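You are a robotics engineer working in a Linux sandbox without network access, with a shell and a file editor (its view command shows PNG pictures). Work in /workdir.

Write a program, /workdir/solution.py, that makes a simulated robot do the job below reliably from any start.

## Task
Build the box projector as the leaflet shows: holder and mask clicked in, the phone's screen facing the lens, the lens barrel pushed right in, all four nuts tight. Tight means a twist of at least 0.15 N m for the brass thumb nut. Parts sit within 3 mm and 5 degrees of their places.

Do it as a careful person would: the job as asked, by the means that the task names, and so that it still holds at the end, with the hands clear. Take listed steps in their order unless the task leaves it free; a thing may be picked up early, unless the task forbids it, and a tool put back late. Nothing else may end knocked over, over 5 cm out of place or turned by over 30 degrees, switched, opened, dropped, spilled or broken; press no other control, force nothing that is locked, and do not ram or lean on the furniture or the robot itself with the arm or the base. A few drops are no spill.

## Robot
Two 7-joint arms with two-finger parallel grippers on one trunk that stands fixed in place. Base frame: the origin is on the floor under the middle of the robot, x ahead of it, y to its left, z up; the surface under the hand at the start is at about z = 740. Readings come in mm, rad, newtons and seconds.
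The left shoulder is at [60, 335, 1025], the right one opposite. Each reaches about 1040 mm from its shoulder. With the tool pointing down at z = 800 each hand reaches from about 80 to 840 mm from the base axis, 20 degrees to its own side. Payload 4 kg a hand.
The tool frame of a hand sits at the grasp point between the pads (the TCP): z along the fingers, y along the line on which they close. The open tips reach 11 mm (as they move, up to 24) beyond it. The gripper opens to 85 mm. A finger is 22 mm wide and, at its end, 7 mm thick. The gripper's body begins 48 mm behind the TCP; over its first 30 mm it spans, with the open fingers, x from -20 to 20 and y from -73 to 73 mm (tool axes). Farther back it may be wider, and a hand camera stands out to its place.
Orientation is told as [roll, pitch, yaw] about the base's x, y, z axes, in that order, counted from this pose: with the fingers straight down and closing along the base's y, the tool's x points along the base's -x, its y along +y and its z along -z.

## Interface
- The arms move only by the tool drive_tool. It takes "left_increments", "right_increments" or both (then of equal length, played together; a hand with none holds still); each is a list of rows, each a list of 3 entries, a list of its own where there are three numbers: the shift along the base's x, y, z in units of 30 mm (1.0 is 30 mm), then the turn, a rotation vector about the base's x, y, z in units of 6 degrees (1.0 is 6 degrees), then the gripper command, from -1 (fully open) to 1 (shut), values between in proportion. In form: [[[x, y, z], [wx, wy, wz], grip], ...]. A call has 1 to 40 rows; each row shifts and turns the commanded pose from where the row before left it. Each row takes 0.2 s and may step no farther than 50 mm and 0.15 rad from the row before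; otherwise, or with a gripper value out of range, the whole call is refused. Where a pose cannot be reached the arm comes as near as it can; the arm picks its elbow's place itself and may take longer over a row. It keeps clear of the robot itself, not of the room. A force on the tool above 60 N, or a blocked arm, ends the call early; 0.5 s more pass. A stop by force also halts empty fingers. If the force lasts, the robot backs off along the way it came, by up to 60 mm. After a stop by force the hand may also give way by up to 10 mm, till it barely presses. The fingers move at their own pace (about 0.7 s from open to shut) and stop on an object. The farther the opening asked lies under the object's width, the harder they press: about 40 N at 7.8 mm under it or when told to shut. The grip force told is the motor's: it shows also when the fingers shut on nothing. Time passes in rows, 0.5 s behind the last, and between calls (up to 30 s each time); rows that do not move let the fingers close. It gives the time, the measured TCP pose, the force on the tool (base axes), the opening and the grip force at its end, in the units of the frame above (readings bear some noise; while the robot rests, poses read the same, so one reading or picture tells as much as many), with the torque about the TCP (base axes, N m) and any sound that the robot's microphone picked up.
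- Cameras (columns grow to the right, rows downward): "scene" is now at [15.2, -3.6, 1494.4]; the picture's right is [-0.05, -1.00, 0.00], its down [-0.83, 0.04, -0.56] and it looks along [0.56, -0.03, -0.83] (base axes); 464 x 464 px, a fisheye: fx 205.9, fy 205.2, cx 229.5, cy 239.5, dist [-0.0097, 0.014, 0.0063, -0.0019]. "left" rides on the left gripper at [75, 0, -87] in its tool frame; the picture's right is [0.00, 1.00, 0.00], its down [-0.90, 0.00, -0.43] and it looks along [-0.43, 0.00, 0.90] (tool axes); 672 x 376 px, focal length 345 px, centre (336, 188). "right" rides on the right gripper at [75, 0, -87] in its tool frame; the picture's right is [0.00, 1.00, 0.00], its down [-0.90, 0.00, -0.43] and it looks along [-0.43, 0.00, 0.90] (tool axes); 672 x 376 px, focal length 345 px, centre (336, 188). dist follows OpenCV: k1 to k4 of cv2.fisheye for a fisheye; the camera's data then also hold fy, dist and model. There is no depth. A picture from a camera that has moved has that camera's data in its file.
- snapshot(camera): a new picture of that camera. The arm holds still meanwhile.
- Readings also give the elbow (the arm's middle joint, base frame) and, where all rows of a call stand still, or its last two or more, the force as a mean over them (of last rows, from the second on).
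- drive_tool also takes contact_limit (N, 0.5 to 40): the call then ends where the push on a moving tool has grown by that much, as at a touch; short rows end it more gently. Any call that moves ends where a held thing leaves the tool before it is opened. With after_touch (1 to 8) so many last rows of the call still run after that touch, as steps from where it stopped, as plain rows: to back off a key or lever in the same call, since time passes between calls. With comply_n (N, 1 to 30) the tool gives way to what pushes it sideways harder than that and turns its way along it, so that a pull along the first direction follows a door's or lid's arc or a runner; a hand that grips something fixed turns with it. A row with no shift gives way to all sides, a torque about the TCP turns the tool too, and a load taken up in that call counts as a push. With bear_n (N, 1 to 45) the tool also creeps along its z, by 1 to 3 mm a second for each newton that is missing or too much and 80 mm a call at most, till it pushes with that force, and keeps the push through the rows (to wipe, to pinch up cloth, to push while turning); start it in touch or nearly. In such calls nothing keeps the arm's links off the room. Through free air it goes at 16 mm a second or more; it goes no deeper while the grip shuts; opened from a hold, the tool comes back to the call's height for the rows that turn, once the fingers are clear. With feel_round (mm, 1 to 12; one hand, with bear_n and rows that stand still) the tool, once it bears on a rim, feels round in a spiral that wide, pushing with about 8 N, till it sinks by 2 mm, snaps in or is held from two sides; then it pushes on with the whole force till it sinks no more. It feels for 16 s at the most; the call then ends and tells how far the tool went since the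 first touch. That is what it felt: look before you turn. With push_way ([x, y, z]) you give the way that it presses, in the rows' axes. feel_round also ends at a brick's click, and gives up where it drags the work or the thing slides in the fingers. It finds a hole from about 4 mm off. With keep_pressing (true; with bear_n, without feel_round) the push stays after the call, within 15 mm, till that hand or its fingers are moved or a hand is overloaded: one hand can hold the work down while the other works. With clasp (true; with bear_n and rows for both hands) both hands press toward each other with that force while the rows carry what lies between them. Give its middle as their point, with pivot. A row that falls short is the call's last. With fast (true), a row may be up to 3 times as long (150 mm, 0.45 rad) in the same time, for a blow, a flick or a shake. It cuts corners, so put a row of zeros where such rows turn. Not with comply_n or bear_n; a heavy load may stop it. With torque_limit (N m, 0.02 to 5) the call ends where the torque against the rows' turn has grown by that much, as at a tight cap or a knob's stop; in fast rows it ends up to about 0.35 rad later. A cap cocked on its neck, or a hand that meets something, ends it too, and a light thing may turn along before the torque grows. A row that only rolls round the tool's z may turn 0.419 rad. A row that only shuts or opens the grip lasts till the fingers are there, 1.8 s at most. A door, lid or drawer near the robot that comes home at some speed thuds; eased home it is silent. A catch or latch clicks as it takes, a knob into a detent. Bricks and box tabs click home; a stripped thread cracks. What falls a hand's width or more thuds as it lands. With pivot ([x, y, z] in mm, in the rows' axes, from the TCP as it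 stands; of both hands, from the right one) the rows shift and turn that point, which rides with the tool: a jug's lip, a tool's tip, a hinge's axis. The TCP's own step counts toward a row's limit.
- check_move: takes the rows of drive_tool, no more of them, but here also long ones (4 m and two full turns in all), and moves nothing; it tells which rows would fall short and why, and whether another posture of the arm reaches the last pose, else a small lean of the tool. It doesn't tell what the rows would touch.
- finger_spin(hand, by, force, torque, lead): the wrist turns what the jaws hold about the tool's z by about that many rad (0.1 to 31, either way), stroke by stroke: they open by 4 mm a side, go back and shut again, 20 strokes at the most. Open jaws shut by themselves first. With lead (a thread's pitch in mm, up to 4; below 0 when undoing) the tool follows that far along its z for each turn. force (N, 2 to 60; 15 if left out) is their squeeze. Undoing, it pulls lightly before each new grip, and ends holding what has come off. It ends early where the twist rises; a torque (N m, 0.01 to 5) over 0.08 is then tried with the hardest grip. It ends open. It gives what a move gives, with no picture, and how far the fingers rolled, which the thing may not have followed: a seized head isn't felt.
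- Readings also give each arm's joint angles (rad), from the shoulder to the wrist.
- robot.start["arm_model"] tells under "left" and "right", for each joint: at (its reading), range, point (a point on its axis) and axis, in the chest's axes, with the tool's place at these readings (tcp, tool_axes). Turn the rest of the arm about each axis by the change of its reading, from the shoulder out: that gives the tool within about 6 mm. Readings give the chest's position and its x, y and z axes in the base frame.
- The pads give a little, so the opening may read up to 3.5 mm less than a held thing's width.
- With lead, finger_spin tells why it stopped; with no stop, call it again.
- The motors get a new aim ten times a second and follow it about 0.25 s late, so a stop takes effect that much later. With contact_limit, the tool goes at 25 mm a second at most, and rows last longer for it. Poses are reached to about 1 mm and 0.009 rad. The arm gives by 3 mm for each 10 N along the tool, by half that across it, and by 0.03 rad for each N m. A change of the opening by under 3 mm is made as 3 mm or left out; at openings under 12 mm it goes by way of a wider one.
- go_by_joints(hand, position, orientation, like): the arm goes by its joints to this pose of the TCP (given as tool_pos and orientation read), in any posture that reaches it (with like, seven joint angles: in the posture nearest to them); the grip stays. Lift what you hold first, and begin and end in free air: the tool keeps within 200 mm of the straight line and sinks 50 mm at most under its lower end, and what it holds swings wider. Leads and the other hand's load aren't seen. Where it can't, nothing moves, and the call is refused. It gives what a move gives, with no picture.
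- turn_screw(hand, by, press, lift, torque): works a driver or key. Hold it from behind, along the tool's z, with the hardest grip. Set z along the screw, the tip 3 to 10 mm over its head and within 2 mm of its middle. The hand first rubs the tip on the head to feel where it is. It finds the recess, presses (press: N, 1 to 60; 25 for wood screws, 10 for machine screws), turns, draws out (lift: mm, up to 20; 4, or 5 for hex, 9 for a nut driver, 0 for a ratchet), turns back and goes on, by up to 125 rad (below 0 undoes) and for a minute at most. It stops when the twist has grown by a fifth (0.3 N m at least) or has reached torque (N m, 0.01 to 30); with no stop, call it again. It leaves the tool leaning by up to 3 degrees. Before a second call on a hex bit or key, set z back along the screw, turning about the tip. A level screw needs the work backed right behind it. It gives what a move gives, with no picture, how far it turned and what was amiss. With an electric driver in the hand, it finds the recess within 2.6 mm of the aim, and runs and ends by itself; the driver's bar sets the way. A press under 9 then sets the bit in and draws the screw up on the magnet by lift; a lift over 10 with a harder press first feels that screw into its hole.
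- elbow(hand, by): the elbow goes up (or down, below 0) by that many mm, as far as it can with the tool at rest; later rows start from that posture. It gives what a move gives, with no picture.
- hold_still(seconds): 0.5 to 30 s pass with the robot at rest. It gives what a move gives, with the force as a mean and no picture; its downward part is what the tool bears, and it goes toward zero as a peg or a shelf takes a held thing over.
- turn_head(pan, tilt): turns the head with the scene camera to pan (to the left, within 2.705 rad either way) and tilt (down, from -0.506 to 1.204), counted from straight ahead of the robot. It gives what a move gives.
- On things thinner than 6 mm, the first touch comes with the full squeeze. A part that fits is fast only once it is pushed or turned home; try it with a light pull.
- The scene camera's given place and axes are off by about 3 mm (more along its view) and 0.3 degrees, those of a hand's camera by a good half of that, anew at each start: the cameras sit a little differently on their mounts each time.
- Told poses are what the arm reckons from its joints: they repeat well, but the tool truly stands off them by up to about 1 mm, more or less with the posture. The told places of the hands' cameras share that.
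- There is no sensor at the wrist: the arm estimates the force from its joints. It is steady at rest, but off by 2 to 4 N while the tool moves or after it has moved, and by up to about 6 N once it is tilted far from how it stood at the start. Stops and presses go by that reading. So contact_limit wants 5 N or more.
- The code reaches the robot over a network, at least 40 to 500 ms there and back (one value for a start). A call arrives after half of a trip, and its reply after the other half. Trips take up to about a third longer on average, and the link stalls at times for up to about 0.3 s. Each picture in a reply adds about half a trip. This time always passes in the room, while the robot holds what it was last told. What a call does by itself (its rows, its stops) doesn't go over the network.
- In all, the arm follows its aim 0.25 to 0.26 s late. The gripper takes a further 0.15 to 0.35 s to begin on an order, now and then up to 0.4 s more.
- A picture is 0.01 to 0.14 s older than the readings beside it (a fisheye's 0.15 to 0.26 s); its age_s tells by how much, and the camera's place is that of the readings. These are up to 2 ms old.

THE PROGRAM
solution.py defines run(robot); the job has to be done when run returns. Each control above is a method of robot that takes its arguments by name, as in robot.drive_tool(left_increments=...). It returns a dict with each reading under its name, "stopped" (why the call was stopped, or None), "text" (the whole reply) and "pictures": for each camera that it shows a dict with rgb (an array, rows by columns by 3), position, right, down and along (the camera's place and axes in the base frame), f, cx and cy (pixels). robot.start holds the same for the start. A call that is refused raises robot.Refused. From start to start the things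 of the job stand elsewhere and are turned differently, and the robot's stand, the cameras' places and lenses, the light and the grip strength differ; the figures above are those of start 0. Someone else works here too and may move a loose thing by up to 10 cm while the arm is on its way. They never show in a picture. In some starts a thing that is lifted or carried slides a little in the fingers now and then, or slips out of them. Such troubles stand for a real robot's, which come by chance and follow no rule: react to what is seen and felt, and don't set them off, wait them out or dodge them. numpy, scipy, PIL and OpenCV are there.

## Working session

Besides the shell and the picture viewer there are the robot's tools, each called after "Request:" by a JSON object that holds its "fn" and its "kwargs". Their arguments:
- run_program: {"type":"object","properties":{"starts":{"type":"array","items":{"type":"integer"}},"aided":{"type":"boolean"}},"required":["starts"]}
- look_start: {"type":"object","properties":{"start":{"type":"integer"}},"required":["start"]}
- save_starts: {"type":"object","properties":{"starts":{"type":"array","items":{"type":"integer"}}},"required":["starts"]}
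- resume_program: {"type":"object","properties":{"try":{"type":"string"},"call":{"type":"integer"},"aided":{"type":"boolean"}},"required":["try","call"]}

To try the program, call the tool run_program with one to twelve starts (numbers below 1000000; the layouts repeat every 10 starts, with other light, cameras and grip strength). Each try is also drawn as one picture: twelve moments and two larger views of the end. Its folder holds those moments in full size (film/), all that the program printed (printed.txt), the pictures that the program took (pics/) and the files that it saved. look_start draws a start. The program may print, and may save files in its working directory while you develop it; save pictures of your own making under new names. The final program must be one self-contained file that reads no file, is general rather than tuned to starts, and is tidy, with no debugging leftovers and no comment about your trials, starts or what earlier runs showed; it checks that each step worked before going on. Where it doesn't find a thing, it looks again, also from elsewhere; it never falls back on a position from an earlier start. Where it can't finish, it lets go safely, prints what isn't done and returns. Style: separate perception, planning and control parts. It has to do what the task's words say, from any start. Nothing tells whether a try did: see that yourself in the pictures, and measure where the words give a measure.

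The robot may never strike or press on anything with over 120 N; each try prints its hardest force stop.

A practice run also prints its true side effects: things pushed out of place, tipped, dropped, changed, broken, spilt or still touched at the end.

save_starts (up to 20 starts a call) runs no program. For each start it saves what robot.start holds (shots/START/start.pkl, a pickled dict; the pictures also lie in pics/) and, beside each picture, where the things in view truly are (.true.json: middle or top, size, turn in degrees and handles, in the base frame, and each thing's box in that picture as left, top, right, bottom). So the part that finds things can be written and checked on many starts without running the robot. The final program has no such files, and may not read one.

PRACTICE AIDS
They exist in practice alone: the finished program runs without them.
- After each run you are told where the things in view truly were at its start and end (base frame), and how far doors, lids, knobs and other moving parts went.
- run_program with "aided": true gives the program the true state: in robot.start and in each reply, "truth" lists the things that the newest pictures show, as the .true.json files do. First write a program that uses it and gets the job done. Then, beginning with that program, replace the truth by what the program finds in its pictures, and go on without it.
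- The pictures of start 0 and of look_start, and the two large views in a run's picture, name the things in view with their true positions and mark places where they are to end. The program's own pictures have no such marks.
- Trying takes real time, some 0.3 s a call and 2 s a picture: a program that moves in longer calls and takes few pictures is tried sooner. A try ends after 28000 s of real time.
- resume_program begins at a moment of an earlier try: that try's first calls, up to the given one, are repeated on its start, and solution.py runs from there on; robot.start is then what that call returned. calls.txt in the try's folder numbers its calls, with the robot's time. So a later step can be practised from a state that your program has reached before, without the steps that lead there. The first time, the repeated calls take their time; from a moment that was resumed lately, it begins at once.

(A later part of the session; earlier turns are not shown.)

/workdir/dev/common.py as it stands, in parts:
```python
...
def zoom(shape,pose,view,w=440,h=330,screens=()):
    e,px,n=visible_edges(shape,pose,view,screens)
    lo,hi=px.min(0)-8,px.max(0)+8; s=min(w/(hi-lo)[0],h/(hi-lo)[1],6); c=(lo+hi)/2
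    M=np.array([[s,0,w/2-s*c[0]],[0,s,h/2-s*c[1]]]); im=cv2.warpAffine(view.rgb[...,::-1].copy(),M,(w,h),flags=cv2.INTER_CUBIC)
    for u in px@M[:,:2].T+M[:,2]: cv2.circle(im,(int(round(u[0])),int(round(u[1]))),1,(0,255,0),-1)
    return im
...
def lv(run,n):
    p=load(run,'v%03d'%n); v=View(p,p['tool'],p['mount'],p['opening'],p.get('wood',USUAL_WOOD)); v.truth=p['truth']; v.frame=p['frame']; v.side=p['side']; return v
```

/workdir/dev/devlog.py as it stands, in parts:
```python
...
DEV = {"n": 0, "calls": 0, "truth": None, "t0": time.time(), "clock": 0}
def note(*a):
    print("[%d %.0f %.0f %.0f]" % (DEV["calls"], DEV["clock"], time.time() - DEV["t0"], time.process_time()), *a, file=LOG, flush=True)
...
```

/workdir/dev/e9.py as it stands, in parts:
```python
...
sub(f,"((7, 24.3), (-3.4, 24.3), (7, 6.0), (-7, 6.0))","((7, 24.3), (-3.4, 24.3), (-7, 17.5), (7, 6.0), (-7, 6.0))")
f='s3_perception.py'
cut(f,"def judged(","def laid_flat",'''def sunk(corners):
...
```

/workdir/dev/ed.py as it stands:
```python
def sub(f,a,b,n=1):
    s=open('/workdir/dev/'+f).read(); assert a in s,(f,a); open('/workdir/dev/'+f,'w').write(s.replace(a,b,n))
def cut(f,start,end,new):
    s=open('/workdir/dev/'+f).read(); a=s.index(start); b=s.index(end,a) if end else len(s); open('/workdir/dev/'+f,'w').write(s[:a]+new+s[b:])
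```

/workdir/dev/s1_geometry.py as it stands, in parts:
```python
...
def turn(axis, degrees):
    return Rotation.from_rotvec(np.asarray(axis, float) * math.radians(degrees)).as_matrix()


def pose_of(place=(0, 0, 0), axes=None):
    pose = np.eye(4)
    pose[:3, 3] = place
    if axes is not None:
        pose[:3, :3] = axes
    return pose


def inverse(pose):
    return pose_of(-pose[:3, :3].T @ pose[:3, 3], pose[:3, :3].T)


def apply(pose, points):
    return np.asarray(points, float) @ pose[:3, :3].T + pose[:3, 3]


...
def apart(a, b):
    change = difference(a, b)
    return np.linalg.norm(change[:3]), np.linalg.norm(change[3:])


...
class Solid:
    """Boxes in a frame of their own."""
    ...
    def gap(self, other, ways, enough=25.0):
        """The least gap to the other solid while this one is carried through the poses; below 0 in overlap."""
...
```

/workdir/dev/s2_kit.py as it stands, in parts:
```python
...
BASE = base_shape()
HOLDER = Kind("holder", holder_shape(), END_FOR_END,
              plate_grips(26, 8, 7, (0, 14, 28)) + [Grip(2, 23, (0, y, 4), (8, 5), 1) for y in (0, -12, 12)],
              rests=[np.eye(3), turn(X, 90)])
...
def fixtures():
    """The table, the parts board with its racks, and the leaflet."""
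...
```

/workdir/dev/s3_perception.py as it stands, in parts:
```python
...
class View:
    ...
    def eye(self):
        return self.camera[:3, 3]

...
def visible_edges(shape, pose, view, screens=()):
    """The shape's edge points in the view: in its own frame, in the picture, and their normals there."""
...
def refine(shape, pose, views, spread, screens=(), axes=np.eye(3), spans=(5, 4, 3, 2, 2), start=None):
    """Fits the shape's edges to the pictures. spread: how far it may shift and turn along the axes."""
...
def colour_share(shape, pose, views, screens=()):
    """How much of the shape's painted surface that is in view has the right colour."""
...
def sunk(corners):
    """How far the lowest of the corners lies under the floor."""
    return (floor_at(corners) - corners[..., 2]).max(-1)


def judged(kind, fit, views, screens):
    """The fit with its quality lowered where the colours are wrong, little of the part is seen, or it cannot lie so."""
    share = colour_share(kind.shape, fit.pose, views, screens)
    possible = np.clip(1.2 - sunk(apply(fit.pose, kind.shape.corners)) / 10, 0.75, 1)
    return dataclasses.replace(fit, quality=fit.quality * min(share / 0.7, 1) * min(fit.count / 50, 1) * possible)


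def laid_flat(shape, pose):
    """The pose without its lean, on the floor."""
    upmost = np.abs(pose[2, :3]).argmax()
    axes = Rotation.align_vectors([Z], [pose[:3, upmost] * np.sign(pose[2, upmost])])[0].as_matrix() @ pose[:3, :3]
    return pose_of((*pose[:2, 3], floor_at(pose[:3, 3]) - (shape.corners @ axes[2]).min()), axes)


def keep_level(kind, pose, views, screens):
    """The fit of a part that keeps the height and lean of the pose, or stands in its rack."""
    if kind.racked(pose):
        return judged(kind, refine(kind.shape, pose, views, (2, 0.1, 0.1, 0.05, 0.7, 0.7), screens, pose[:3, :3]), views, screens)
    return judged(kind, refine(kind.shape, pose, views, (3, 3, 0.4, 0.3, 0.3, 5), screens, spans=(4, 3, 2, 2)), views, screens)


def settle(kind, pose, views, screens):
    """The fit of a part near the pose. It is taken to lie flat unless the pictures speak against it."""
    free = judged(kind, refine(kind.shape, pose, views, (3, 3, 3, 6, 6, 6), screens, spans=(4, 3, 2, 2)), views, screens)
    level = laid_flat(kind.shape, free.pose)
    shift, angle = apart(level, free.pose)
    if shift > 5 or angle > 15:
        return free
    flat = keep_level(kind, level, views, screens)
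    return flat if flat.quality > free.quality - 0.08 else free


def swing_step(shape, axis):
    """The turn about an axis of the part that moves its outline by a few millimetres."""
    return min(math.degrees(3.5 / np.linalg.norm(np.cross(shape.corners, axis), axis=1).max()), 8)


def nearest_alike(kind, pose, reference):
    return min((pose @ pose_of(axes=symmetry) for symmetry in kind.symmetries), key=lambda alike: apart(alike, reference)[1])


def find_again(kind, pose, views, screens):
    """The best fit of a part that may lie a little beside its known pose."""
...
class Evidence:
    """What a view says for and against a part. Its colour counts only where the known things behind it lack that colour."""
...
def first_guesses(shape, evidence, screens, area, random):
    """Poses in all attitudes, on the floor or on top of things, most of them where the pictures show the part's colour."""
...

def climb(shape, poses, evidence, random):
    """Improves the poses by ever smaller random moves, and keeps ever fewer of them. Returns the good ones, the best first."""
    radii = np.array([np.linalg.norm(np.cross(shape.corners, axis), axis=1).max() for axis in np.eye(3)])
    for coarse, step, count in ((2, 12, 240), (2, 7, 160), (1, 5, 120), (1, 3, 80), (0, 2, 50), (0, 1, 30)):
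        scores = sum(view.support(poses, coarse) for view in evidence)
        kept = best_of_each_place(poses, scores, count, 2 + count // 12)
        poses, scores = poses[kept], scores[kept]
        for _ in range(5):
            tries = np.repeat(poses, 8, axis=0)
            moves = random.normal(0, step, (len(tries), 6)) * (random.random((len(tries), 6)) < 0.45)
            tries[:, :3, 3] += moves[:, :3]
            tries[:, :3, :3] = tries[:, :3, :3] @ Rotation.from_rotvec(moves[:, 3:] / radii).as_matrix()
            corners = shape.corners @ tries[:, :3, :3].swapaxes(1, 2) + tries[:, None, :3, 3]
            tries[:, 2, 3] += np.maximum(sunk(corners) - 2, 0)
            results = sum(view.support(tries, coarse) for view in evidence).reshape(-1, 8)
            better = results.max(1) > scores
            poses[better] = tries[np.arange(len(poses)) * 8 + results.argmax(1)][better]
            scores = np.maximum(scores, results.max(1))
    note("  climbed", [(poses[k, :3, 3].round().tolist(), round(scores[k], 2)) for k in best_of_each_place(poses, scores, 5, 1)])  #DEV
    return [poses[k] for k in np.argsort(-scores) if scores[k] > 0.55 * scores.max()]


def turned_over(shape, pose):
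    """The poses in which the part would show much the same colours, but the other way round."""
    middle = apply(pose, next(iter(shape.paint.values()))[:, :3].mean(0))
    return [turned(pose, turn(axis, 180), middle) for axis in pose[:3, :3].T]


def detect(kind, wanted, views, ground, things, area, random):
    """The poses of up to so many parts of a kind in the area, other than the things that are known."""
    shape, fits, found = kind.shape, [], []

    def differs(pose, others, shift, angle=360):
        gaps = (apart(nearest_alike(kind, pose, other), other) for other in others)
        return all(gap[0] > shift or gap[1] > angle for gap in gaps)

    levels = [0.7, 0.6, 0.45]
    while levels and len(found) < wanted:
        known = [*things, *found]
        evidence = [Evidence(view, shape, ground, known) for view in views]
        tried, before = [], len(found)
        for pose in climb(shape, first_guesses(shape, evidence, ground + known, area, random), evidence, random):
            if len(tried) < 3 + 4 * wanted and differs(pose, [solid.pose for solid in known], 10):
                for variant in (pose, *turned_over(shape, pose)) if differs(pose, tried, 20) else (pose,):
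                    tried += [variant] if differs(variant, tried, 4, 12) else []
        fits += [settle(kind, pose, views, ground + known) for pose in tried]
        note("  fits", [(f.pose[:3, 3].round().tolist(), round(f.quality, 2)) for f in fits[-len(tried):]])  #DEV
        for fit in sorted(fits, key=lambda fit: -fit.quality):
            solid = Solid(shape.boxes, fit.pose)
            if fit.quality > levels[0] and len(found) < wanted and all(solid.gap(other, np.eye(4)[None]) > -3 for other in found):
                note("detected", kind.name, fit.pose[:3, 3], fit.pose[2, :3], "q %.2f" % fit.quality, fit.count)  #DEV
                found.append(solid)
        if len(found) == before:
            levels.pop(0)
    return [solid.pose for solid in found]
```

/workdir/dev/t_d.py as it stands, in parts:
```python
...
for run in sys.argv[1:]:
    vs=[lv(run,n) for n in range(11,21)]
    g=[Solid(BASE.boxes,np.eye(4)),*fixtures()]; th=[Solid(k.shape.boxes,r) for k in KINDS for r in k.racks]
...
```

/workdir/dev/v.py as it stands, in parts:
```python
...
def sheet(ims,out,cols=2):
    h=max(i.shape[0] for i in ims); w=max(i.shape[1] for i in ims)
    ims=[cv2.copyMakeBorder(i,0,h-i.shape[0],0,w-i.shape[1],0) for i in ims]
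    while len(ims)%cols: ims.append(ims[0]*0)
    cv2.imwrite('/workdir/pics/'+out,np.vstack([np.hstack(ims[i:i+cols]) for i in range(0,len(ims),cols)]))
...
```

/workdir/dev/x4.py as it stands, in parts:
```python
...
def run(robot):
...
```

```bash
cd /workdir/dev; cat > e10.py <<'EOF'
from ed import *
f='s3_perception.py'
sub(f,'''def climb(shape, poses, evidence, random):''','''def jostled(shape, poses, step, random):
    """The poses after random moves that shift the shape's outline by about a step."""
    radii = [np.linalg.norm(np.cross(shape.corners, axis), axis=1).max() for axis in np.eye(3)]
    moves = random.normal(0, step, (len(poses), 6)) * (random.random((len(poses), 6)) < 0.45)
    poses = poses.copy()
    poses[:, :3, 3] += moves[:, :3]
    poses[:, :3, :3] = poses[:, :3, :3] @ Rotation.from_rotvec(moves[:, 3:] / radii).as_matrix()
    poses[:, 2, 3] += np.maximum(sunk(shape.corners @ poses[:, :3, :3].swapaxes(1, 2) + poses[:, None, :3, 3]) - 2, 0)
    return poses


def climb(shape, poses, evidence, random):''')
sub(f,'''    radii = np.array([np.linalg.norm(np.cross(shape.corners, axis), axis=1).max() for axis in np.eye(3)])
''','')
cut(f,"            tries = np.repeat(poses, 8, axis=0)","            results = sum(","            tries = jostled(shape, np.repeat(poses, 8, axis=0), step, random)\n")
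cut(f,"def detect(",None,'''def polish(kind, fit, views, screens, random):
    """Tries poses around a fit that does not convince."""
    for _ in range(20):
        if not 0.35 < fit.quality < 0.8:
            break
        start = jostled(kind.shape, fit.pose[None], 5, random)[0]
        fit = max(fit, settle(kind, start, views, screens), key=lambda fit: fit.quality)
    return fit


def detect(kind, wanted, views, ground, things, area, random):
    """The poses of up to so many parts of a kind in the area, other than the things that are known."""
    shape, fits, found = kind.shape, [], []

    def differs(pose, others, shift, angle=360):
        gaps = (apart(nearest_alike(kind, pose, other), other) for other in others)
        return all(gap[0] > shift or gap[1] > angle for gap in gaps)

    levels = [0.7, 0.6, 0.45]
    while levels and len(found) < wanted:
        known = [*things, *found]
        taken = [solid.pose for solid in known]
        evidence = [Evidence(view, shape, ground, known) for view in views]
        tried = []
        for pose in climb(shape, first_guesses(shape, evidence, ground + known, area, random), evidence, random):
            if len(tried) < 3 + 4 * wanted and differs(pose, taken, 10):
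                for variant in (pose, *turned_over(shape, pose)) if differs(pose, tried, 20) else (pose,):
                    tried += [variant] if differs(variant, tried, 4, 12) else []
        fits += [settle(kind, pose, views, ground + known) for pose in tried]
        note("  fits", [(f.pose[:3, 3].round().tolist(), round(f.quality, 2)) for f in fits[-len(tried):]])  #DEV
        best = []
        for fit in sorted(fits, key=lambda fit: -fit.quality):
            if len(best) + len(found) < wanted and differs(fit.pose, taken, 10) and differs(fit.pose, [b.pose for b in best], 19):
                best.append(polish(kind, fit, views, ground + known, random))
        fits += best
        for fit in best:
            solid = Solid(shape.boxes, fit.pose)
            if fit.quality > levels[0] and differs(fit.pose, taken, 10) and all(solid.gap(other, np.eye(4)[None]) > -3 for other in found):
                note("detected", kind.name, fit.pose[:3, 3], fit.pose[2, :3], "q %.2f" % fit.quality, fit.count)  #DEV
                found.append(solid)
        if len(things) + len(found) == len(known):
            levels.pop(0)
    return [solid.pose for solid in found]
''')
sub('t_d.py',"    vs=[lv(run,n) for n in range(11,21)]","    vs=[lv(run,n) for n in range(11,21 if run[-1]!='1' else 20)]")
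EOF
python e10.py; export OMP_NUM_THREADS=1 OPENBLAS_NUM_THREADS=1; ls ../runs/016_start111/ | head -30 | tr '\n' ' '
(python t_d.py 016_start11{0,2,3,4} > /tmp/a.txt 2>&1 &); python t_d.py 016_start11{5,6,8} > /tmp/b.txt 2>&1; python t_e.py 4:41,7:19,8:19,3:19,1:28,7:12 >> /tmp/b.txt; cat /tmp/a.txt /tmp/b.txt
```

```text
log.txt pics printed.txt solution.py v000.pkl v001.pkl v002.pkl v003.pkl v004.pkl v005.pkl v006.pkl v007.pkl v008.pkl v009.pkl v010.pkl v011.pkl v012.pkl v013.pkl v014.pkl v015.pkl v016.pkl v017.pkl v018.pkl v019.pkl 016_start110  | lid 4s 0.84 | holder 3s 0.86 | nut 20s 0.76 0.75 0.71 0.71 | post 14s 0.81 0.77 0.76 0.71
016_start112  | lid 3s 0.89 | holder 2s 0.91 | nut 9s 0.91 0.86 0.86 0.81 | post 18s 0.86 0.77 0.76 0.71
016_start115  | lid 4s 0.84 | holder 2s 0.87 | nut 9s 0.91 0.90 0.88 0.91 | post 7s 0.84 0.83 0.81 0.82
016_start116  | lid 3s 0.85 | holder 3s 0.91 | nut 20s 0.84 0.84([-160.   92.   -5.] e51 tilt 0/0) 0.82 0.60 | post 5s 0.90 0.85 0.83 0.81
016_start118  | lid 3s 0.91 | holder 9s 0.61([-110.  203.   10.] e13 tilt 106/90) | nut 12s 0.90 0.85 0.79 0.83 | post 11s 0.93 0.87 0.77 0.82
1:28 post [-203.   87.   -3.] err [ 0.2  0.3 -1.8] tilt 90 90 q 0.63 762 13.3s
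3:19 nut [-156.  -54.   -6.] err [ 12.4 -96.2   0.1] tilt 180 0 q 0.74 430 5.9s
4:41 phone [-12. 102.   1.] err [-0.8  2.  -3.4] tilt 86 3 q 0.56 815 6.7s
7:12 lens barrel [226. -88.  16.] err [-0.7 -0.5 -1.6] tilt 90 90 q 0.69 912 16.2s
7:19 nut [-198.  -38.   -5.] err [ 1.2  0.4 -0.6] tilt 180 180 q 0.67 221 15.5s
8:19 nut [-26.  52.  10.] err [ 0.3  0.5 -0.3] tilt 33 32 q 0.81 425 3.5s
```

```bash
cd /workdir/dev; export OMP_NUM_THREADS=1 OPENBLAS_NUM_THREADS=1; cat /tmp/a.txt; ./lg 016 118 | grep -i "holder" | head -12 | cut -c1-200; cat > t_h.py <<'EOF'
from common import *
vs=[lv('016_start118',n) for n in range(11,21)]
g=[Solid(BASE.boxes,np.eye(4)),*fixtures()]
ts=[(apply(inverse(v.frame),t['centre']),t) for v in vs for t in (v.truth or []) if 'holder' in t['name']]
print(ts[0])
c,t=ts[0]
ims=[]
best=None
for R in (turn(Y,90),turn(Y,-90)):
    p=pose_of(c,turn(Z,t['yaw']+90)@R); f=settle(HOLDER,p,vs,g); print(f.pose,f.quality,f.count, refine(HOLDER.shape,f.pose,vs,np.full(6,.1),g).quality,colour_share(HOLDER.shape,f.pose,vs,g))
    if best is None or f.quality>best.quality: best=f
for v in vs:
    if len(visible_edges(HOLDER.shape,best.pose,v)[0])>5: ims.append(zoom(HOLDER.shape,best.pose,v,500,300))
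sheet(ims,'v.png',3)
EOF
python t_h.py
```

```text
016_start110  | lid 4s 0.84 | holder 3s 0.86 | nut 20s 0.76 0.75 0.71 0.71 | post 14s 0.81 0.77 0.76 0.71
016_start112  | lid 3s 0.89 | holder 2s 0.91 | nut 9s 0.91 0.86 0.86 0.81 | post 18s 0.86 0.77 0.76 0.71
[66 141 1341 281] detected holder [-109.47 194. 0.23] [-1. -0. 0.01] q 0.80 1552
[66 141 1481 346] CARRY holder left [-109.47 194. 0.23] -> [0. -165.23 27.]
[71 182 1502 346] approach holder [0.58 0.25 1.01 0.09 0.01 0.12] q 0.89 196 TRUE-fit [0.1 -0.5 0.7] yaw -169.0 tilt 90
[74 186 1506 346] approach holder [0.47 0.32 1.04 0.01 0.04 0.14] q 0.85 392 TRUE-fit [0.3 -0.6 0.6] yaw -169.0 tilt 90
[84 218 1537 346] CARRY holder right [-0.72 -165.14 27.25] -> [-62. 0. 7.3]
[93 245 1558 348] approach holder [5.8 0.47 0.16 -0.31 0.51 -8.93] q 0.18 243 TRUE-fit [16.6 0.6 -0.8] yaw -89.0 tilt 90
[93 245 1558 348] TROUBLE the holder is no longer in its place
[113 291 1629 370] detected holder [22.09 -164.37 26.71] [-0. 1. -0.] q 0.77 1183
[113 291 1631 371] CARRY holder right [22.09 -164.37 26.71] -> [-62. 0. 7.3]
[120 336 1655 371] approach holder [0.02 -0.04 -0.63 -0.32 -0.04 0.23] q 0.86 202 TRUE-fit [-0.4 0.3 0.5] yaw -89.0 tilt 90
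[123 340 1662 373] approach holder [0.2 0.08 -0.77 -0.43 -0.05 0.14] q 0.75 409 TRUE-fit [-0.6 0.2 0.6] yaw -89.0 tilt 90
[134 373 1695 374] sight holder slid [-0.09 -0.04 -1.33 2.01 -0.01 -0.18] off [0.35 0.67 120.93 1.84 -0.08 -0.51] q 0.72 419 TRUE-fit [-0.4 -0.8 -0.4] yaw 90.0 tilt 2
(array([-110.08,  193.64,    0.61]), {'name': 'teal phone holder', 'centre': [804.0, 264.0, 762.0], 'size': [26.0, 96.0, 31.0], 'yaw': -169.0, 'tilt': 90, 'foot_top_z': [749.0, 775.0]})
[[  -0.      0.99    0.16 -109.54]
 [   0.01    0.16   -0.99  194.98]
 [  -1.      0.     -0.01    1.54]
 [   0.      0.      0.      1.  ]] 0.24343646870091043 928 0.24302286989866337 0.8751467916341776
[[  -0.      0.99   -0.13 -109.56]
 [  -0.01    0.13    0.99  194.09]
 [   1.      0.      0.01    0.78]
 [   0.      0.      0.      1.  ]] 0.8463192224584664 726 0.8458987344723431 0.9826897495161813
```

View /workdir/pics/v.png

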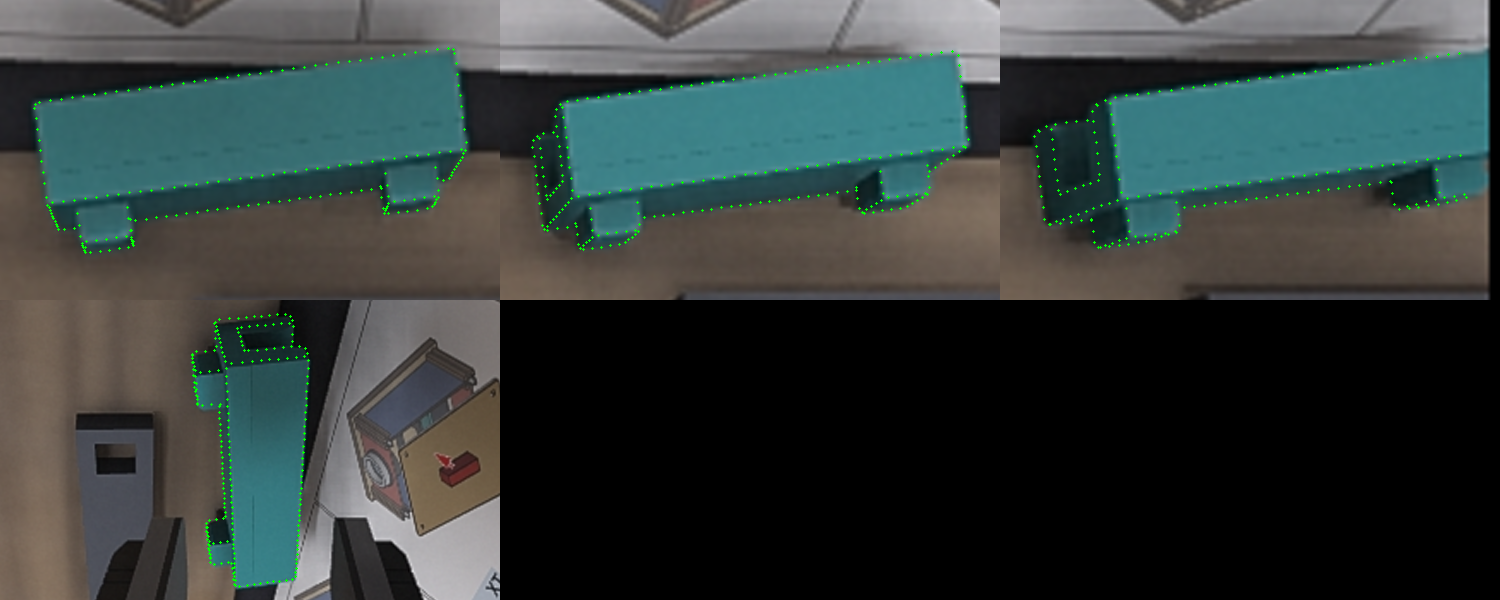

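```bash
cd /workdir/dev; cat /tmp/a.txt | tail -2; pgrep -af t_d.py; cat > e11.py <<'EOF'
from ed import *
f='s3_perception.py'
cut(f,"def turned_over(","def polish(",'''def lookalikes(shape, pose):
    """The poses in which the part would fill much the same room and show the same colours, but another way round."""
    middle, size = next(iter(shape.paint.values()))[:, :3].mean(0), np.ptp(shape.corners, axis=0)
    turns = [axes for axes in Rotation.create_group("O").as_matrix() if np.allclose(np.abs(axes) @ size, size, rtol=0.25)]
    return [pose @ pose_of(middle - axes @ middle, axes) for axes in turns]


''')
cut(f,"        tried = []\n        for pose in climb(","        note(\"  fits\"",'''        tried, level = [], []
        for pose in climb(shape, first_guesses(shape, evidence, ground + known, area, random), evidence, random):
            if len(tried) < 3 + 4 * wanted and differs(pose, taken, 10):
                for variant in lookalikes(shape, pose) if differs(pose, tried, 20) else [pose]:
                    flat = laid_flat(shape, variant)
                    tried += [variant] if differs(variant, tried, 4, 12) else []
                    level += [flat] if differs(flat, level, 10, 20) and not differs(flat, [variant], 15, 30) else []
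        fits += [settle(kind, pose, views, ground + known) for pose in tried]
        fits += [find_again(kind, pose, views, ground + known) for pose in level]
''')
sub(f,"for f in fits[-len(tried):]])","for f in fits[-len(tried) - len(level):]])")
EOF
python e11.py; export OMP_NUM_THREADS=1 OPENBLAS_NUM_THREADS=1
(python t_d.py 016_start11{3,4,8} > /tmp/a.txt 2>&1 &); python t_d.py 016_start11{8,9} > /tmp/b.txt 2>&1; python t_e.py 4:41,7:19,6:42,2:27,9:49,1:21 >> /tmp/b.txt; sleep 30; cat /tmp/a.txt /tmp/b.txt
```

```text
016_start112  | lid 3s 0.89 | holder 2s 0.91 | nut 9s 0.91 0.86 0.86 0.81 | post 18s 0.86 0.77 0.76 0.71
016_start113  | lid 13s 0.69 | holder 2s 0.83 | nut 29s 0.76 0.73 0.71 0.65([-197. -183.  -10.] e5 tilt 27/0) | post 56s 0.73 0.73 0.62 0.57
016_start113  | lid 26s 0.71 | holder 9s 0.83 | nut 54s 0.75 0.73 0.72 0.62 | post 83s 0.73 0.73 0.62 0.57
016_start114  | lid 4s 0.84 | holder 3s 0.80 | nut 31s 0.87 0.86 0.79 0.82 | post 20s 0.86 0.70 0.84([-447. -145.   18.] e4 tilt 6/0) 0.71
016_start118  | lid 6s 0.91 | holder 31s 0.85 | nut 15s 0.90 0.86 0.78 0.84 | post 11s 0.93 0.87 0.77 0.82
016_start119  | lid 4s 0.89 | holder 6s 0.86 | nut 11s 0.93 0.90 0.92 0.91 | post 9s 0.88 0.88 0.88 0.76
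1:21 phone [-75. -46.  28.] err [ 0.3 -0.4 -1.1] tilt 0 90 q 0.78 988 17.6s
2:27 lens barrel [224. -79.  16.] err [ 0.3 -0.3  0.4] tilt 90 89 q 0.79 933 12.6s
4:41 phone [-12. 102.   1.] err [-0.6  2.1 -2.9] tilt 85 3 q 0.55 806 13.5s
6:42 lens barrel NONE 42.6s
7:19 nut [-198.  -38.   -5.] err [ 1.2  0.4 -0.6] tilt 180 180 q 0.65 224 22.4s
9:49 holder [-36.  98.  10.] err [ 0.5 -0.7  0.5] tilt 71 71 q 0.87 1317 9.1s
```

```bash
cd /workdir/dev; cat > e12.py <<'EOF'
from ed import *
f='s3_perception.py'
cut(f,"def settle(","def swing_step",'''def settle(kind, pose, views, screens):
    """The fit of a part near the pose. It is taken to lie flat unless the pictures speak against it."""
    free = judged(kind, refine(kind.shape, pose, views, (3, 3, 3, 6, 6, 6), screens, spans=(4, 3, 2, 2)), views, screens)
    fits = [dataclasses.replace(free, quality=0.88 * free.quality)]
    level = laid_flat(kind.shape, free.pose)
    if apart(level, free.pose)[0] < 5 and apart(level, free.pose)[1] < 15:
        fits.append(keep_level(kind, level, views, screens))
    return max(fits, key=lambda fit: fit.quality)


''')
sub(f,"0.35 < fit.quality < 0.8:","0.3 < fit.quality < 0.7:")
sub(f,"levels = [0.7, 0.6, 0.45]","levels = [0.62, 0.52, 0.42]")
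EOF
python e12.py; export OMP_NUM_THREADS=1 OPENBLAS_NUM_THREADS=1; V=1 python t_e.py 6:42 | sed 's/np.float64//g' | cut -c1-900
```

```text
  climbed [([225.0, -88.0, 13.0], (3.78)), ([226.0, -95.0, 12.0], (3.77)), ([364.0, 9.0, 23.0], (1.0)), ([229.0, -121.0, 13.0], (0.93)), ([367.0, -2.0, 20.0], (0.83))]
  fits [([226.0, -89.0, 17.0], (0.36)), ([226.0, -103.0, 13.0], (0.72)), ([227.0, -95.0, 9.0], (0.21)), ([231.0, -96.0, 11.0], (0.15)), ([218.0, -97.0, 11.0], (0.15)), ([224.0, -97.0, 15.0], (0.21)), ([226.0, -96.0, 16.0], (0.28)), ([226.0, -94.0, 16.0], (0.33)), ([226.0, -102.0, 7.0], (0.18)), ([226.0, -96.0, 12.0], (0.27)), ([231.0, -95.0, 16.0], (0.24)), ([220.0, -96.0, 16.0], (0.23)), ([224.0, -96.0, 12.0], (0.23)), ([226.0, -109.0, 15.0], (0.3))]
detected lens barrel [ 225.51 -102.85   12.85] [-0.29  0.93 -0.24] q 0.72 792
6:42 lens barrel [ 226. -103.   13.] err [-0.2  0.1  0.1] tilt 104 107 q 0.72 792 14.1s
```

```bash
cd /workdir/dev; grep -h "finge " ../runs/01[4-6]*/log.txt | sed 's/.*\] \[/[/' | sed 's/-\?[0-9]\+\.[0-9]\+/N/g' | sort | uniq -c | sort -rn | cut -c1-620 | head -12; grep -h "spun" ../runs/016_start11[05]/log.txt | cut -c1-170 | head -40
```

```text
     32 ['fingers rolled: N', 'strokes: 6']
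     20 ['fingers rolled: N', 'strokes: 4', 'stopped: the twist at the wrist rose to the torque asked for']
     15 ['fingers rolled: N', 'strokes: 5']
     13 ['fingers rolled: N', 'strokes: 5', 'stopped: the twist at the wrist rose to the torque asked for']
     10 ['fingers rolled: N', 'strokes: 2', 'stopped: the twist at the wrist rose to the torque asked for']
      7 ['fingers rolled: N', 'strokes: 7', 'stopped: the twist at the wrist rose to the torque asked for']
      5 ['fingers rolled: N', 'strokes: 6', 'stopped: the twist at the wrist rose to the torque asked for']
      4 ['fingers rolled: N', 'strokes: 8', 'stopped: the twist at the wrist rose to the torque asked for']
      4 ['fingers rolled: N', 'strokes: 7']
      2 ['fingers rolled: N', 'strokes: 9']
      2 ['fingers rolled: N', 'strokes: 9', 'stopped: the twist at the wrist rose to the torque asked for']
      2 ['fingers rolled: N', 'strokes: 8']
[822 1547 2943 331] spun 15.882 False [ 0.12  0.27  2.9   0.4   0.02 -0.04] q 0.86 tool [ 97.57  69.83 114.14] TRUE-fit [-0.1 -1.3  0.1] yaw 80.0 tilt 0
[894 1753 3254 336] spun 15.882 False [ 0.32  0.39  1.72 -0.29 -0.06 -0.26] q 0.81 tool [-97.98  69.6  113.51] TRUE-fit [ 0.7 -1.4  1.3] yaw -132.0 tilt 0
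[647 1324 2449 284] spun 15.708 False [ 0.11 -0.29  2.84  0.02  0.26 -0.08] q 0.83 tool [ 98.11  69.72 114.71] TRUE-fit [-0.1  1.3  0.2] yaw -27.0 tilt 0
[684 1450 2613 290] spun 15.882 False [-0.16  0.1   1.82 -0.7  -0.1  -0.08] q 0.85 tool [-97.96  69.23 114.38] TRUE-fit [0.2 0.9 1.2] yaw 142.0 tilt 0
[722 1580 2774 293] spun 15.184 False [-0.08  0.33  2.59  0.22  1.32 -0.41] q 0.71 tool [ 97.87 -69.51 113.61] TRUE-fit [ 0.1 -1.3  0.4] yaw 105.0 tilt 0
[779 1752 2959 299] spun 16.057 False [ 0.4   0.68  2.03  0.13  0.47 -0.01] q 0.81 tool [-97.96 -69.51 116.  ] TRUE-fit [-0.4 -1.7  1. ] yaw -68.0 tilt 0
[784 1828 3095 299] spun 15.708 False [ 0.36  0.63 -0.27  0.32  0.3   0.  ] q 0.80 tool [-97.83 -69.23 111.56] TRUE-fit [-0.4 -1.6  0.3] yaw 112.0 tilt 0
[789 1858 3189 299] spun 2.496 True [-0.33  0.83 -0.99  0.09 -0.15  0.  ] q 0.80 tool [-98.04 -69.62 111.46] TRUE-fit [ 0.3 -1.8  1. ] yaw -38.0 tilt 0
[794 1893 3262 299] spun 0.995 True [ 0.07  0.29 -0.3  -0.38 -0.2   0.  ] q 0.86 tool [-98.04 -69.92 111.96] TRUE-fit [-0.1 -1.3  0.3] yaw -40.0 tilt 0
```

```bash
cd /workdir/dev; grep -h "finge " ../runs/*/log.txt | grep -o "'stopped.*" | sed 's/-\?[0-9]\+\.[0-9]\+/N/g' | sort | uniq -c | sort -rn | cut -c1-400 | head; grep -h "too hard" ../runs/*/log.txt | grep -o "'fingers.*" | cut -c1-300 | head -8; grep -h "spun" ../runs/016_start11[2679]/log.txt ../runs/015*/log.txt | cut -c1-110 | head -70
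```

```text
     64 'stopped: the twist at the wrist rose to the torque asked for']
      2 'stopped: it turns too hard, or the strokes slip, at about N N m']
      1 'stopped: the grip shut on nothing']
      1 'stopped: the arm has no room for the strokes']
'fingers rolled: 5.411', 'strokes: 5', 'stopped: it turns too hard, or the strokes slip, at about 0.28 N m']
'fingers rolled: 5.76', 'strokes: 5', 'stopped: it turns too hard, or the strokes slip, at about 0.28 N m']
[833 1560 2801 309] spun 15.184 False [ 0.22 -0.54  3.35 -0.19 -0.59  0.19] q 0.76 tool [ 97.95  70.52 113.84]
[870 1684 2976 313] spun 15.882 False [ 0.23  0.51  2.1  -0.93 -0.27 -0.24] q 0.84 tool [-98.06  70.17 114.91]
[908 1808 3208 316] spun 15.01 False [ 0.28  0.36  2.33  0.17  0.47 -0.45] q 0.79 tool [ 98.01 -69.61 115.02] 
[947 1932 3474 318] spun 15.184 False [ 0.48  0.33  2.44 -0.29 -0.68 -0.01] q 0.80 tool [-97.43 -69.84 114.87]
[952 1994 3620 319] spun 12.392 False [0.48 0.61 0.12 0.06 0.06 0.  ] q 0.86 tool [-97.95 -69.97 114.21] TRUE-
[957 2062 3781 319] spun 7.924 False [ 0.17  0.09 -0.13  0.21 -0.15 -0.  ] q 0.68 tool [-98.05 -69.86 111.01] 
[962 2078 3816 320] spun 0.035 True [ 0.03  0.37 -0.43  0.43 -0.62 -0.  ] q 0.70 tool [-98.25 -69.76 112.41] T
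[967 2132 3908 320] spun 3.648 True [ 0.08  0.14 -0.36  0.28 -0.03  0.  ] q 0.76 tool [-98.19 -69.59 113.6 ] T
[972 2197 4023 320] spun 5.899 False [-0.09  0.26 -0.55  0.02  0.12  0.  ] q 0.81 tool [-98.28 -69.75 113.41] 
[977 2269 4173 321] spun 9.407 False [-0.05  0.31 -0.55 -0.14  0.2   0.  ] q 0.80 tool [-97.85 -69.52 114.31] 
[982 2330 4283 321] spun 4.311 True [0.39 0.27 0.16 0.38 0.41 0.  ] q 0.82 tool [-98.35 -70.51 112.71] TRUE-fi
[639 1428 2658 299] spun 14.696 False [-0.28  0.01  3.12  0.04 -0.07 -0.24] q 0.81 tool [ 97.81  70.21 115.01]
[676 1555 2832 303] spun 15.708 False [ 0.16 -0.13  2.73 -0.48 -0.31  0.15] q 0.87 tool [-97.62  70.72 112.83]
[718 1688 3011 306] spun 13.614 False [-0.23  0.3   3.04  0.06  0.03  0.2 ] q 0.75 tool [ 97.34 -69.81 114.12]
[760 1818 3259 309] spun 13.614 False [ 0.39  0.19  2.84 -0.6   0.36  0.17] q 0.82 tool [-97.52 -70.38 114.52]
[765 1882 3458 309] spun 12.566 False [ 0.37  0.21  0.77 -0.1   0.73  0.  ] q 0.80 tool [-96.95 -69.23 112.55]
[770 1939 3602 310] spun 7.854 True [ 0.04  0.39 -0.42 -0.18 -0.89 -0.  ] q 0.72 tool [-98.56 -69.72 110.95] T
[775 1971 3664 310] spun 2.496 True [-0.26  0.31 -0.76  0.   -0.04  0.  ] q 0.71 tool [-97.85 -69.63 111.85] T
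[780 2039 3793 310] spun 6.161 True [-0.2   0.21 -0.85  0.7   0.08  0.  ] q 0.70 tool [-98.06 -70.12 113.15] T
[785 2079 3876 311] spun 3.019 True [-0.51  0.28 -1.01  0.48  0.07  0.  ] q 0.68 tool [-97.86 -69.73 112.05] T
[790 2147 4008 311] spun 9.076 False [ 0.1  -0.23 -0.27 -0.63  0.52  0.  ] q 0.81 tool [-98.35 -70.34 113.36] 
[795 2234 4164 311] spun 6.859 False [ 0.66  0.23 -0.32 -0.04 -0.48  0.  ] q 0.77 tool [-97.55 -69.94 112.56] 
[820 2316 4295 314] spun 2.862 True [ 0.12  0.35 -1.04  0.32  0.87  0.1 ] q 0.66 tool [-97.15 -69.64 110.86] T
[825 2389 4378 314] spun 6.842 True [-0.07  0.21  0.27 -0.08  0.5   0.  ] q 0.75 tool [-97.41 -69.69 113.29] T
[830 2408 4399 315] spun 0.541 True [ 0.17 -0.06  0.04 -0.32  0.14  0.  ] q 0.75 tool [-98.25 -69.95 112.66] T
[648 1392 2633 300] spun 13.858 False [ 0.25 -0.08  2.97 -0.63  0.02  0.01] q 0.72 tool [ 98.82  70.48 115.2 ]
[803 1775 2944 321] spun 15.184 False [-0.27 -0.    2.91 -0.38  0.25 -0.16] q 0.86 tool [ 97.17 -70.31 113.31]
[841 1909 3141 324] spun 13.614 False [ 0.39  0.26  2.48 -0.02  0.57  0.13] q 0.87 tool [-97.47 -69.78 115.31]
[846 1985 3334 325] spun 15.708 False [ 0.87  1.02 -0.99  0.33 -0.24 -0.  ] q 0.89 tool [-98.31 -70.51 112.5 ]
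[851 2029 3451 325] spun 5.306 True [ 0.14 -0.09 -0.05  0.15  0.12  0.  ] q 0.75 tool [-97.82 -69.95 110.92] T
[856 2103 3604 325] spun 6.056 False [ 0.23 -0.14 -0.09 -0.29 -0.45  0.  ] q 0.83 tool [-98.17 -69.76 111.9 ] 
[861 2119 3639 325] spun 0.035 True [ 0.07 -0.13 -0.16  0.02 -0.35  0.  ] q 0.83 tool [-98.7  -69.52 112.  ] T
[866 2152 3715 326] spun 2.007 True [ 0.14 -0.17 -0.31 -0.13 -0.55  0.  ] q 0.78 tool [-98.   -70.32 113.7 ] T
[871 2186 3778 326] spun 3.473 True [ 0.26  0.05 -0.11  0.29  0.34  0.  ] q 0.81 tool [-97.4  -69.42 113.5 ] T
[876 2218 3855 326] spun 3.543 True [ 0.43 -0.28 -0.16 -0.26 -0.77  0.  ] q 0.65 tool [-97.9  -70.22 112.7 ] T
[901 2273 3958 328] spun 0.035 True [-0.37 -0.5  -0.92 -0.17  1.6  -0.32] q 0.69 tool [-97.61 -70.42 110.79] T
[906 2291 3999 329] spun 0.506 True [-0.21  0.11 -0.57 -0.07 -0.71  0.  ] q 0.67 tool [-97.99 -69.93 111.72] T
[615 1210 2314 253] spun 16.755 False [ 0.53  0.07  3.29  0.1  -0.07 -0.35] q 0.71 tool [ 98.2   70.62 113.86]
[652 1338 2473 258] spun 15.882 False [ 0.15  0.07  2.7  -0.81 -0.14  0.11] q 0.80 tool [-97.79  70.65 114.18]
[690 1461 2630 264] spun 15.01 False [ 0.08  0.35  2.58 -0.15  0.07  0.07] q 0.88 tool [ 98.12 -69.7  113.25] 
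[728 1581 2776 267] spun 15.184 False [ 0.85  0.47  1.87  0.13 -0.31  0.29] q 0.89 tool [-97.78 -70.14 114.91]
[733 1656 2897 267] spun 15.533 False [ 0.2   0.21  0.24 -0.42  0.26  0.  ] q 0.87 tool [-97.66 -69.94 113.13]
[738 1696 2951 267] spun 3.822 True [ 0.08  0.02 -0.23  0.04  0.03  0.  ] q 0.89 tool [-98.16 -70.04 112.13] T
[743 1776 3055 268] spun 8.814 False [ 0.04  0.14 -0.21  0.35  0.36 -0.  ] q 0.83 tool [-98.26 -70.44 113.83] 
[748 1844 3169 268] spun 7.173 True [ 0.15  0.09 -0.21 -0.6  -0.56  0.  ] q 0.71 tool [-98.26 -69.94 112.63] T
[753 1887 3266 268] spun 3.648 True [-0.07  0.08 -0.25 -0.   -0.24 -0.  ] q 0.77 tool [-97.97 -69.8  113.06] T
[758 1926 3349 268] spun 2.461 True [-0.18 -0.09 -0.21 -0.45 -0.16  0.  ] q 0.79 tool [-97.58 -70.19 112.96] T
[763 1990 3481 269] spun 9.739 False [-0.2   0.2  -0.38 -0.28 -0.2   0.  ] q 0.82 tool [-97.72 -70.11 113.98] 
[787 2038 3574 270] spun 0.192 True [-0.37  0.02 -0.26 -0.13 -0.17 -0.13] q 0.81 tool [-98.4  -70.03 111.08] T
[792 2080 3658 271] spun 3.473 True [-0.14  0.1  -0.39 -0.14 -0.38  0.  ] q 0.81 tool [-98.26 -69.61 112.57] T
[797 2120 3737 271] spun 1.972 True [-0.01  0.35 -0.38 -0.68 -0.27  0.  ] q 0.86 tool [-97.16 -69.41 113.07] T
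[802 2150 3787 271] spun 3.019 True [-0.03  0.37 -0.41 -0.27 -0.3  -0.  ] q 0.82 tool [-99.46 -69.91 112.47] T
[807 2227 3925 272] spun 9.285 True [ 0.07  0.17 -0.09 -0.74  0.05 -0.  ] q 0.80 tool [-98.26 -69.91 114.27] T
[812 2260 3977 272] spun 3.054 True [ 0.08  0.36  0.18 -0.61  0.25 -0.  ] q 0.74 tool [-98.66 -69.81 112.77] T
[817 2327 4097 272] spun 7.156 True [-0.05  0.17 -0.36  0.02 -0.17 -0.  ] q 0.71 tool [-97.84 -69.97 113.68] T
[822 2382 4188 273] spun 5.253 True [-0.11  0.59 -0.18 -0.47 -0.06 -0.  ] q 0.74 tool [-98.14 -69.67 113.57] T
[847 2496 4367 275] spun 8.325 False [-0.17 -0.16 -0.21 -0.42  0.41  0.11] q 0.84 tool [-97.94 -69.67 112.68] 
[852 2552 4438 276] spun 5.061 True [-0.14  0.12 -0.32 -0.11 -0.65  0.  ] q 0.75 tool [-98.16 -69.53 113.19] T
[857 2631 4532 276] spun 7.871 True [-0.08  0.3  -0.32 -0.02 -0.27  0.  ] q 0.81 tool [-97.96 -69.83 114.19] T
[862 2690 4606 276] spun 6.981 True [-0.25  0.16 -0.35 -0.04 -0.55 -0.  ] q 0.84 tool [-98.42 -69.65 113.68] T
[867 2742 4664 277] spun 4.957 True [-0.17  0.23 -0.35 -0.13 -0.5   0.  ] q 0.92 tool [-97.42 -69.65 112.88] T
[872 2790 4717 277] spun 6.877 True [-0.38  0.35 -0.38  0.13  0.02  0.  ] q 0.85 tool [-98.42 -69.55 112.28] T
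[877 2843 4777 277] spun 4.346 True [-0.15  0.18 -0.4   0.1  -0.55 -0.  ] q 0.82 tool [-98.25 -69.72 113.  ] T
[882 2880 4818 277] spun 1.798 True [-0.29  0.21 -0.1  -0.6  -0.15  0.  ] q 0.81 tool [-98.25 -69.82 112.  ] T
[583 1166] spun 3.875 False [ 0.31  0.9   1.21  1.16 -0.66  0.04] q 0.75 tool [ 97.34  70.05 115.17] TRUE-fit 
[588 1230] spun 12.217 False [ 0.55  0.4   0.3   1.24 -0.06  0.  ] q 0.77 tool [ 98.84  68.68 111.36] TRUE-fit
[593 1294] spun 12.566 False [-0.02  0.81 -1.72  0.99  0.11 -0.  ] q 0.67 tool [ 97.94  69.28 110.97] TRUE-fit
[598 1338] spun 5.603 True [-0.82 -0.03 -1.69 -0.15 -0.79 -0.  ] q 0.74 tool [ 97.45  69.89 112.28] TRUE-fit [
[603 1355] spun 0.017 True [-1.51  0.19 -2.32 -0.36  0.38 -0.  ] q 0.65 tool [ 98.25  69.55 112.31] TRUE-fit [
[637 1479] spun 17.453 False [ 1.46  0.96  0.99  1.14 -0.6  -0.04] q 0.75 tool [-96.48  70.04 114.73] TRUE-fit
```

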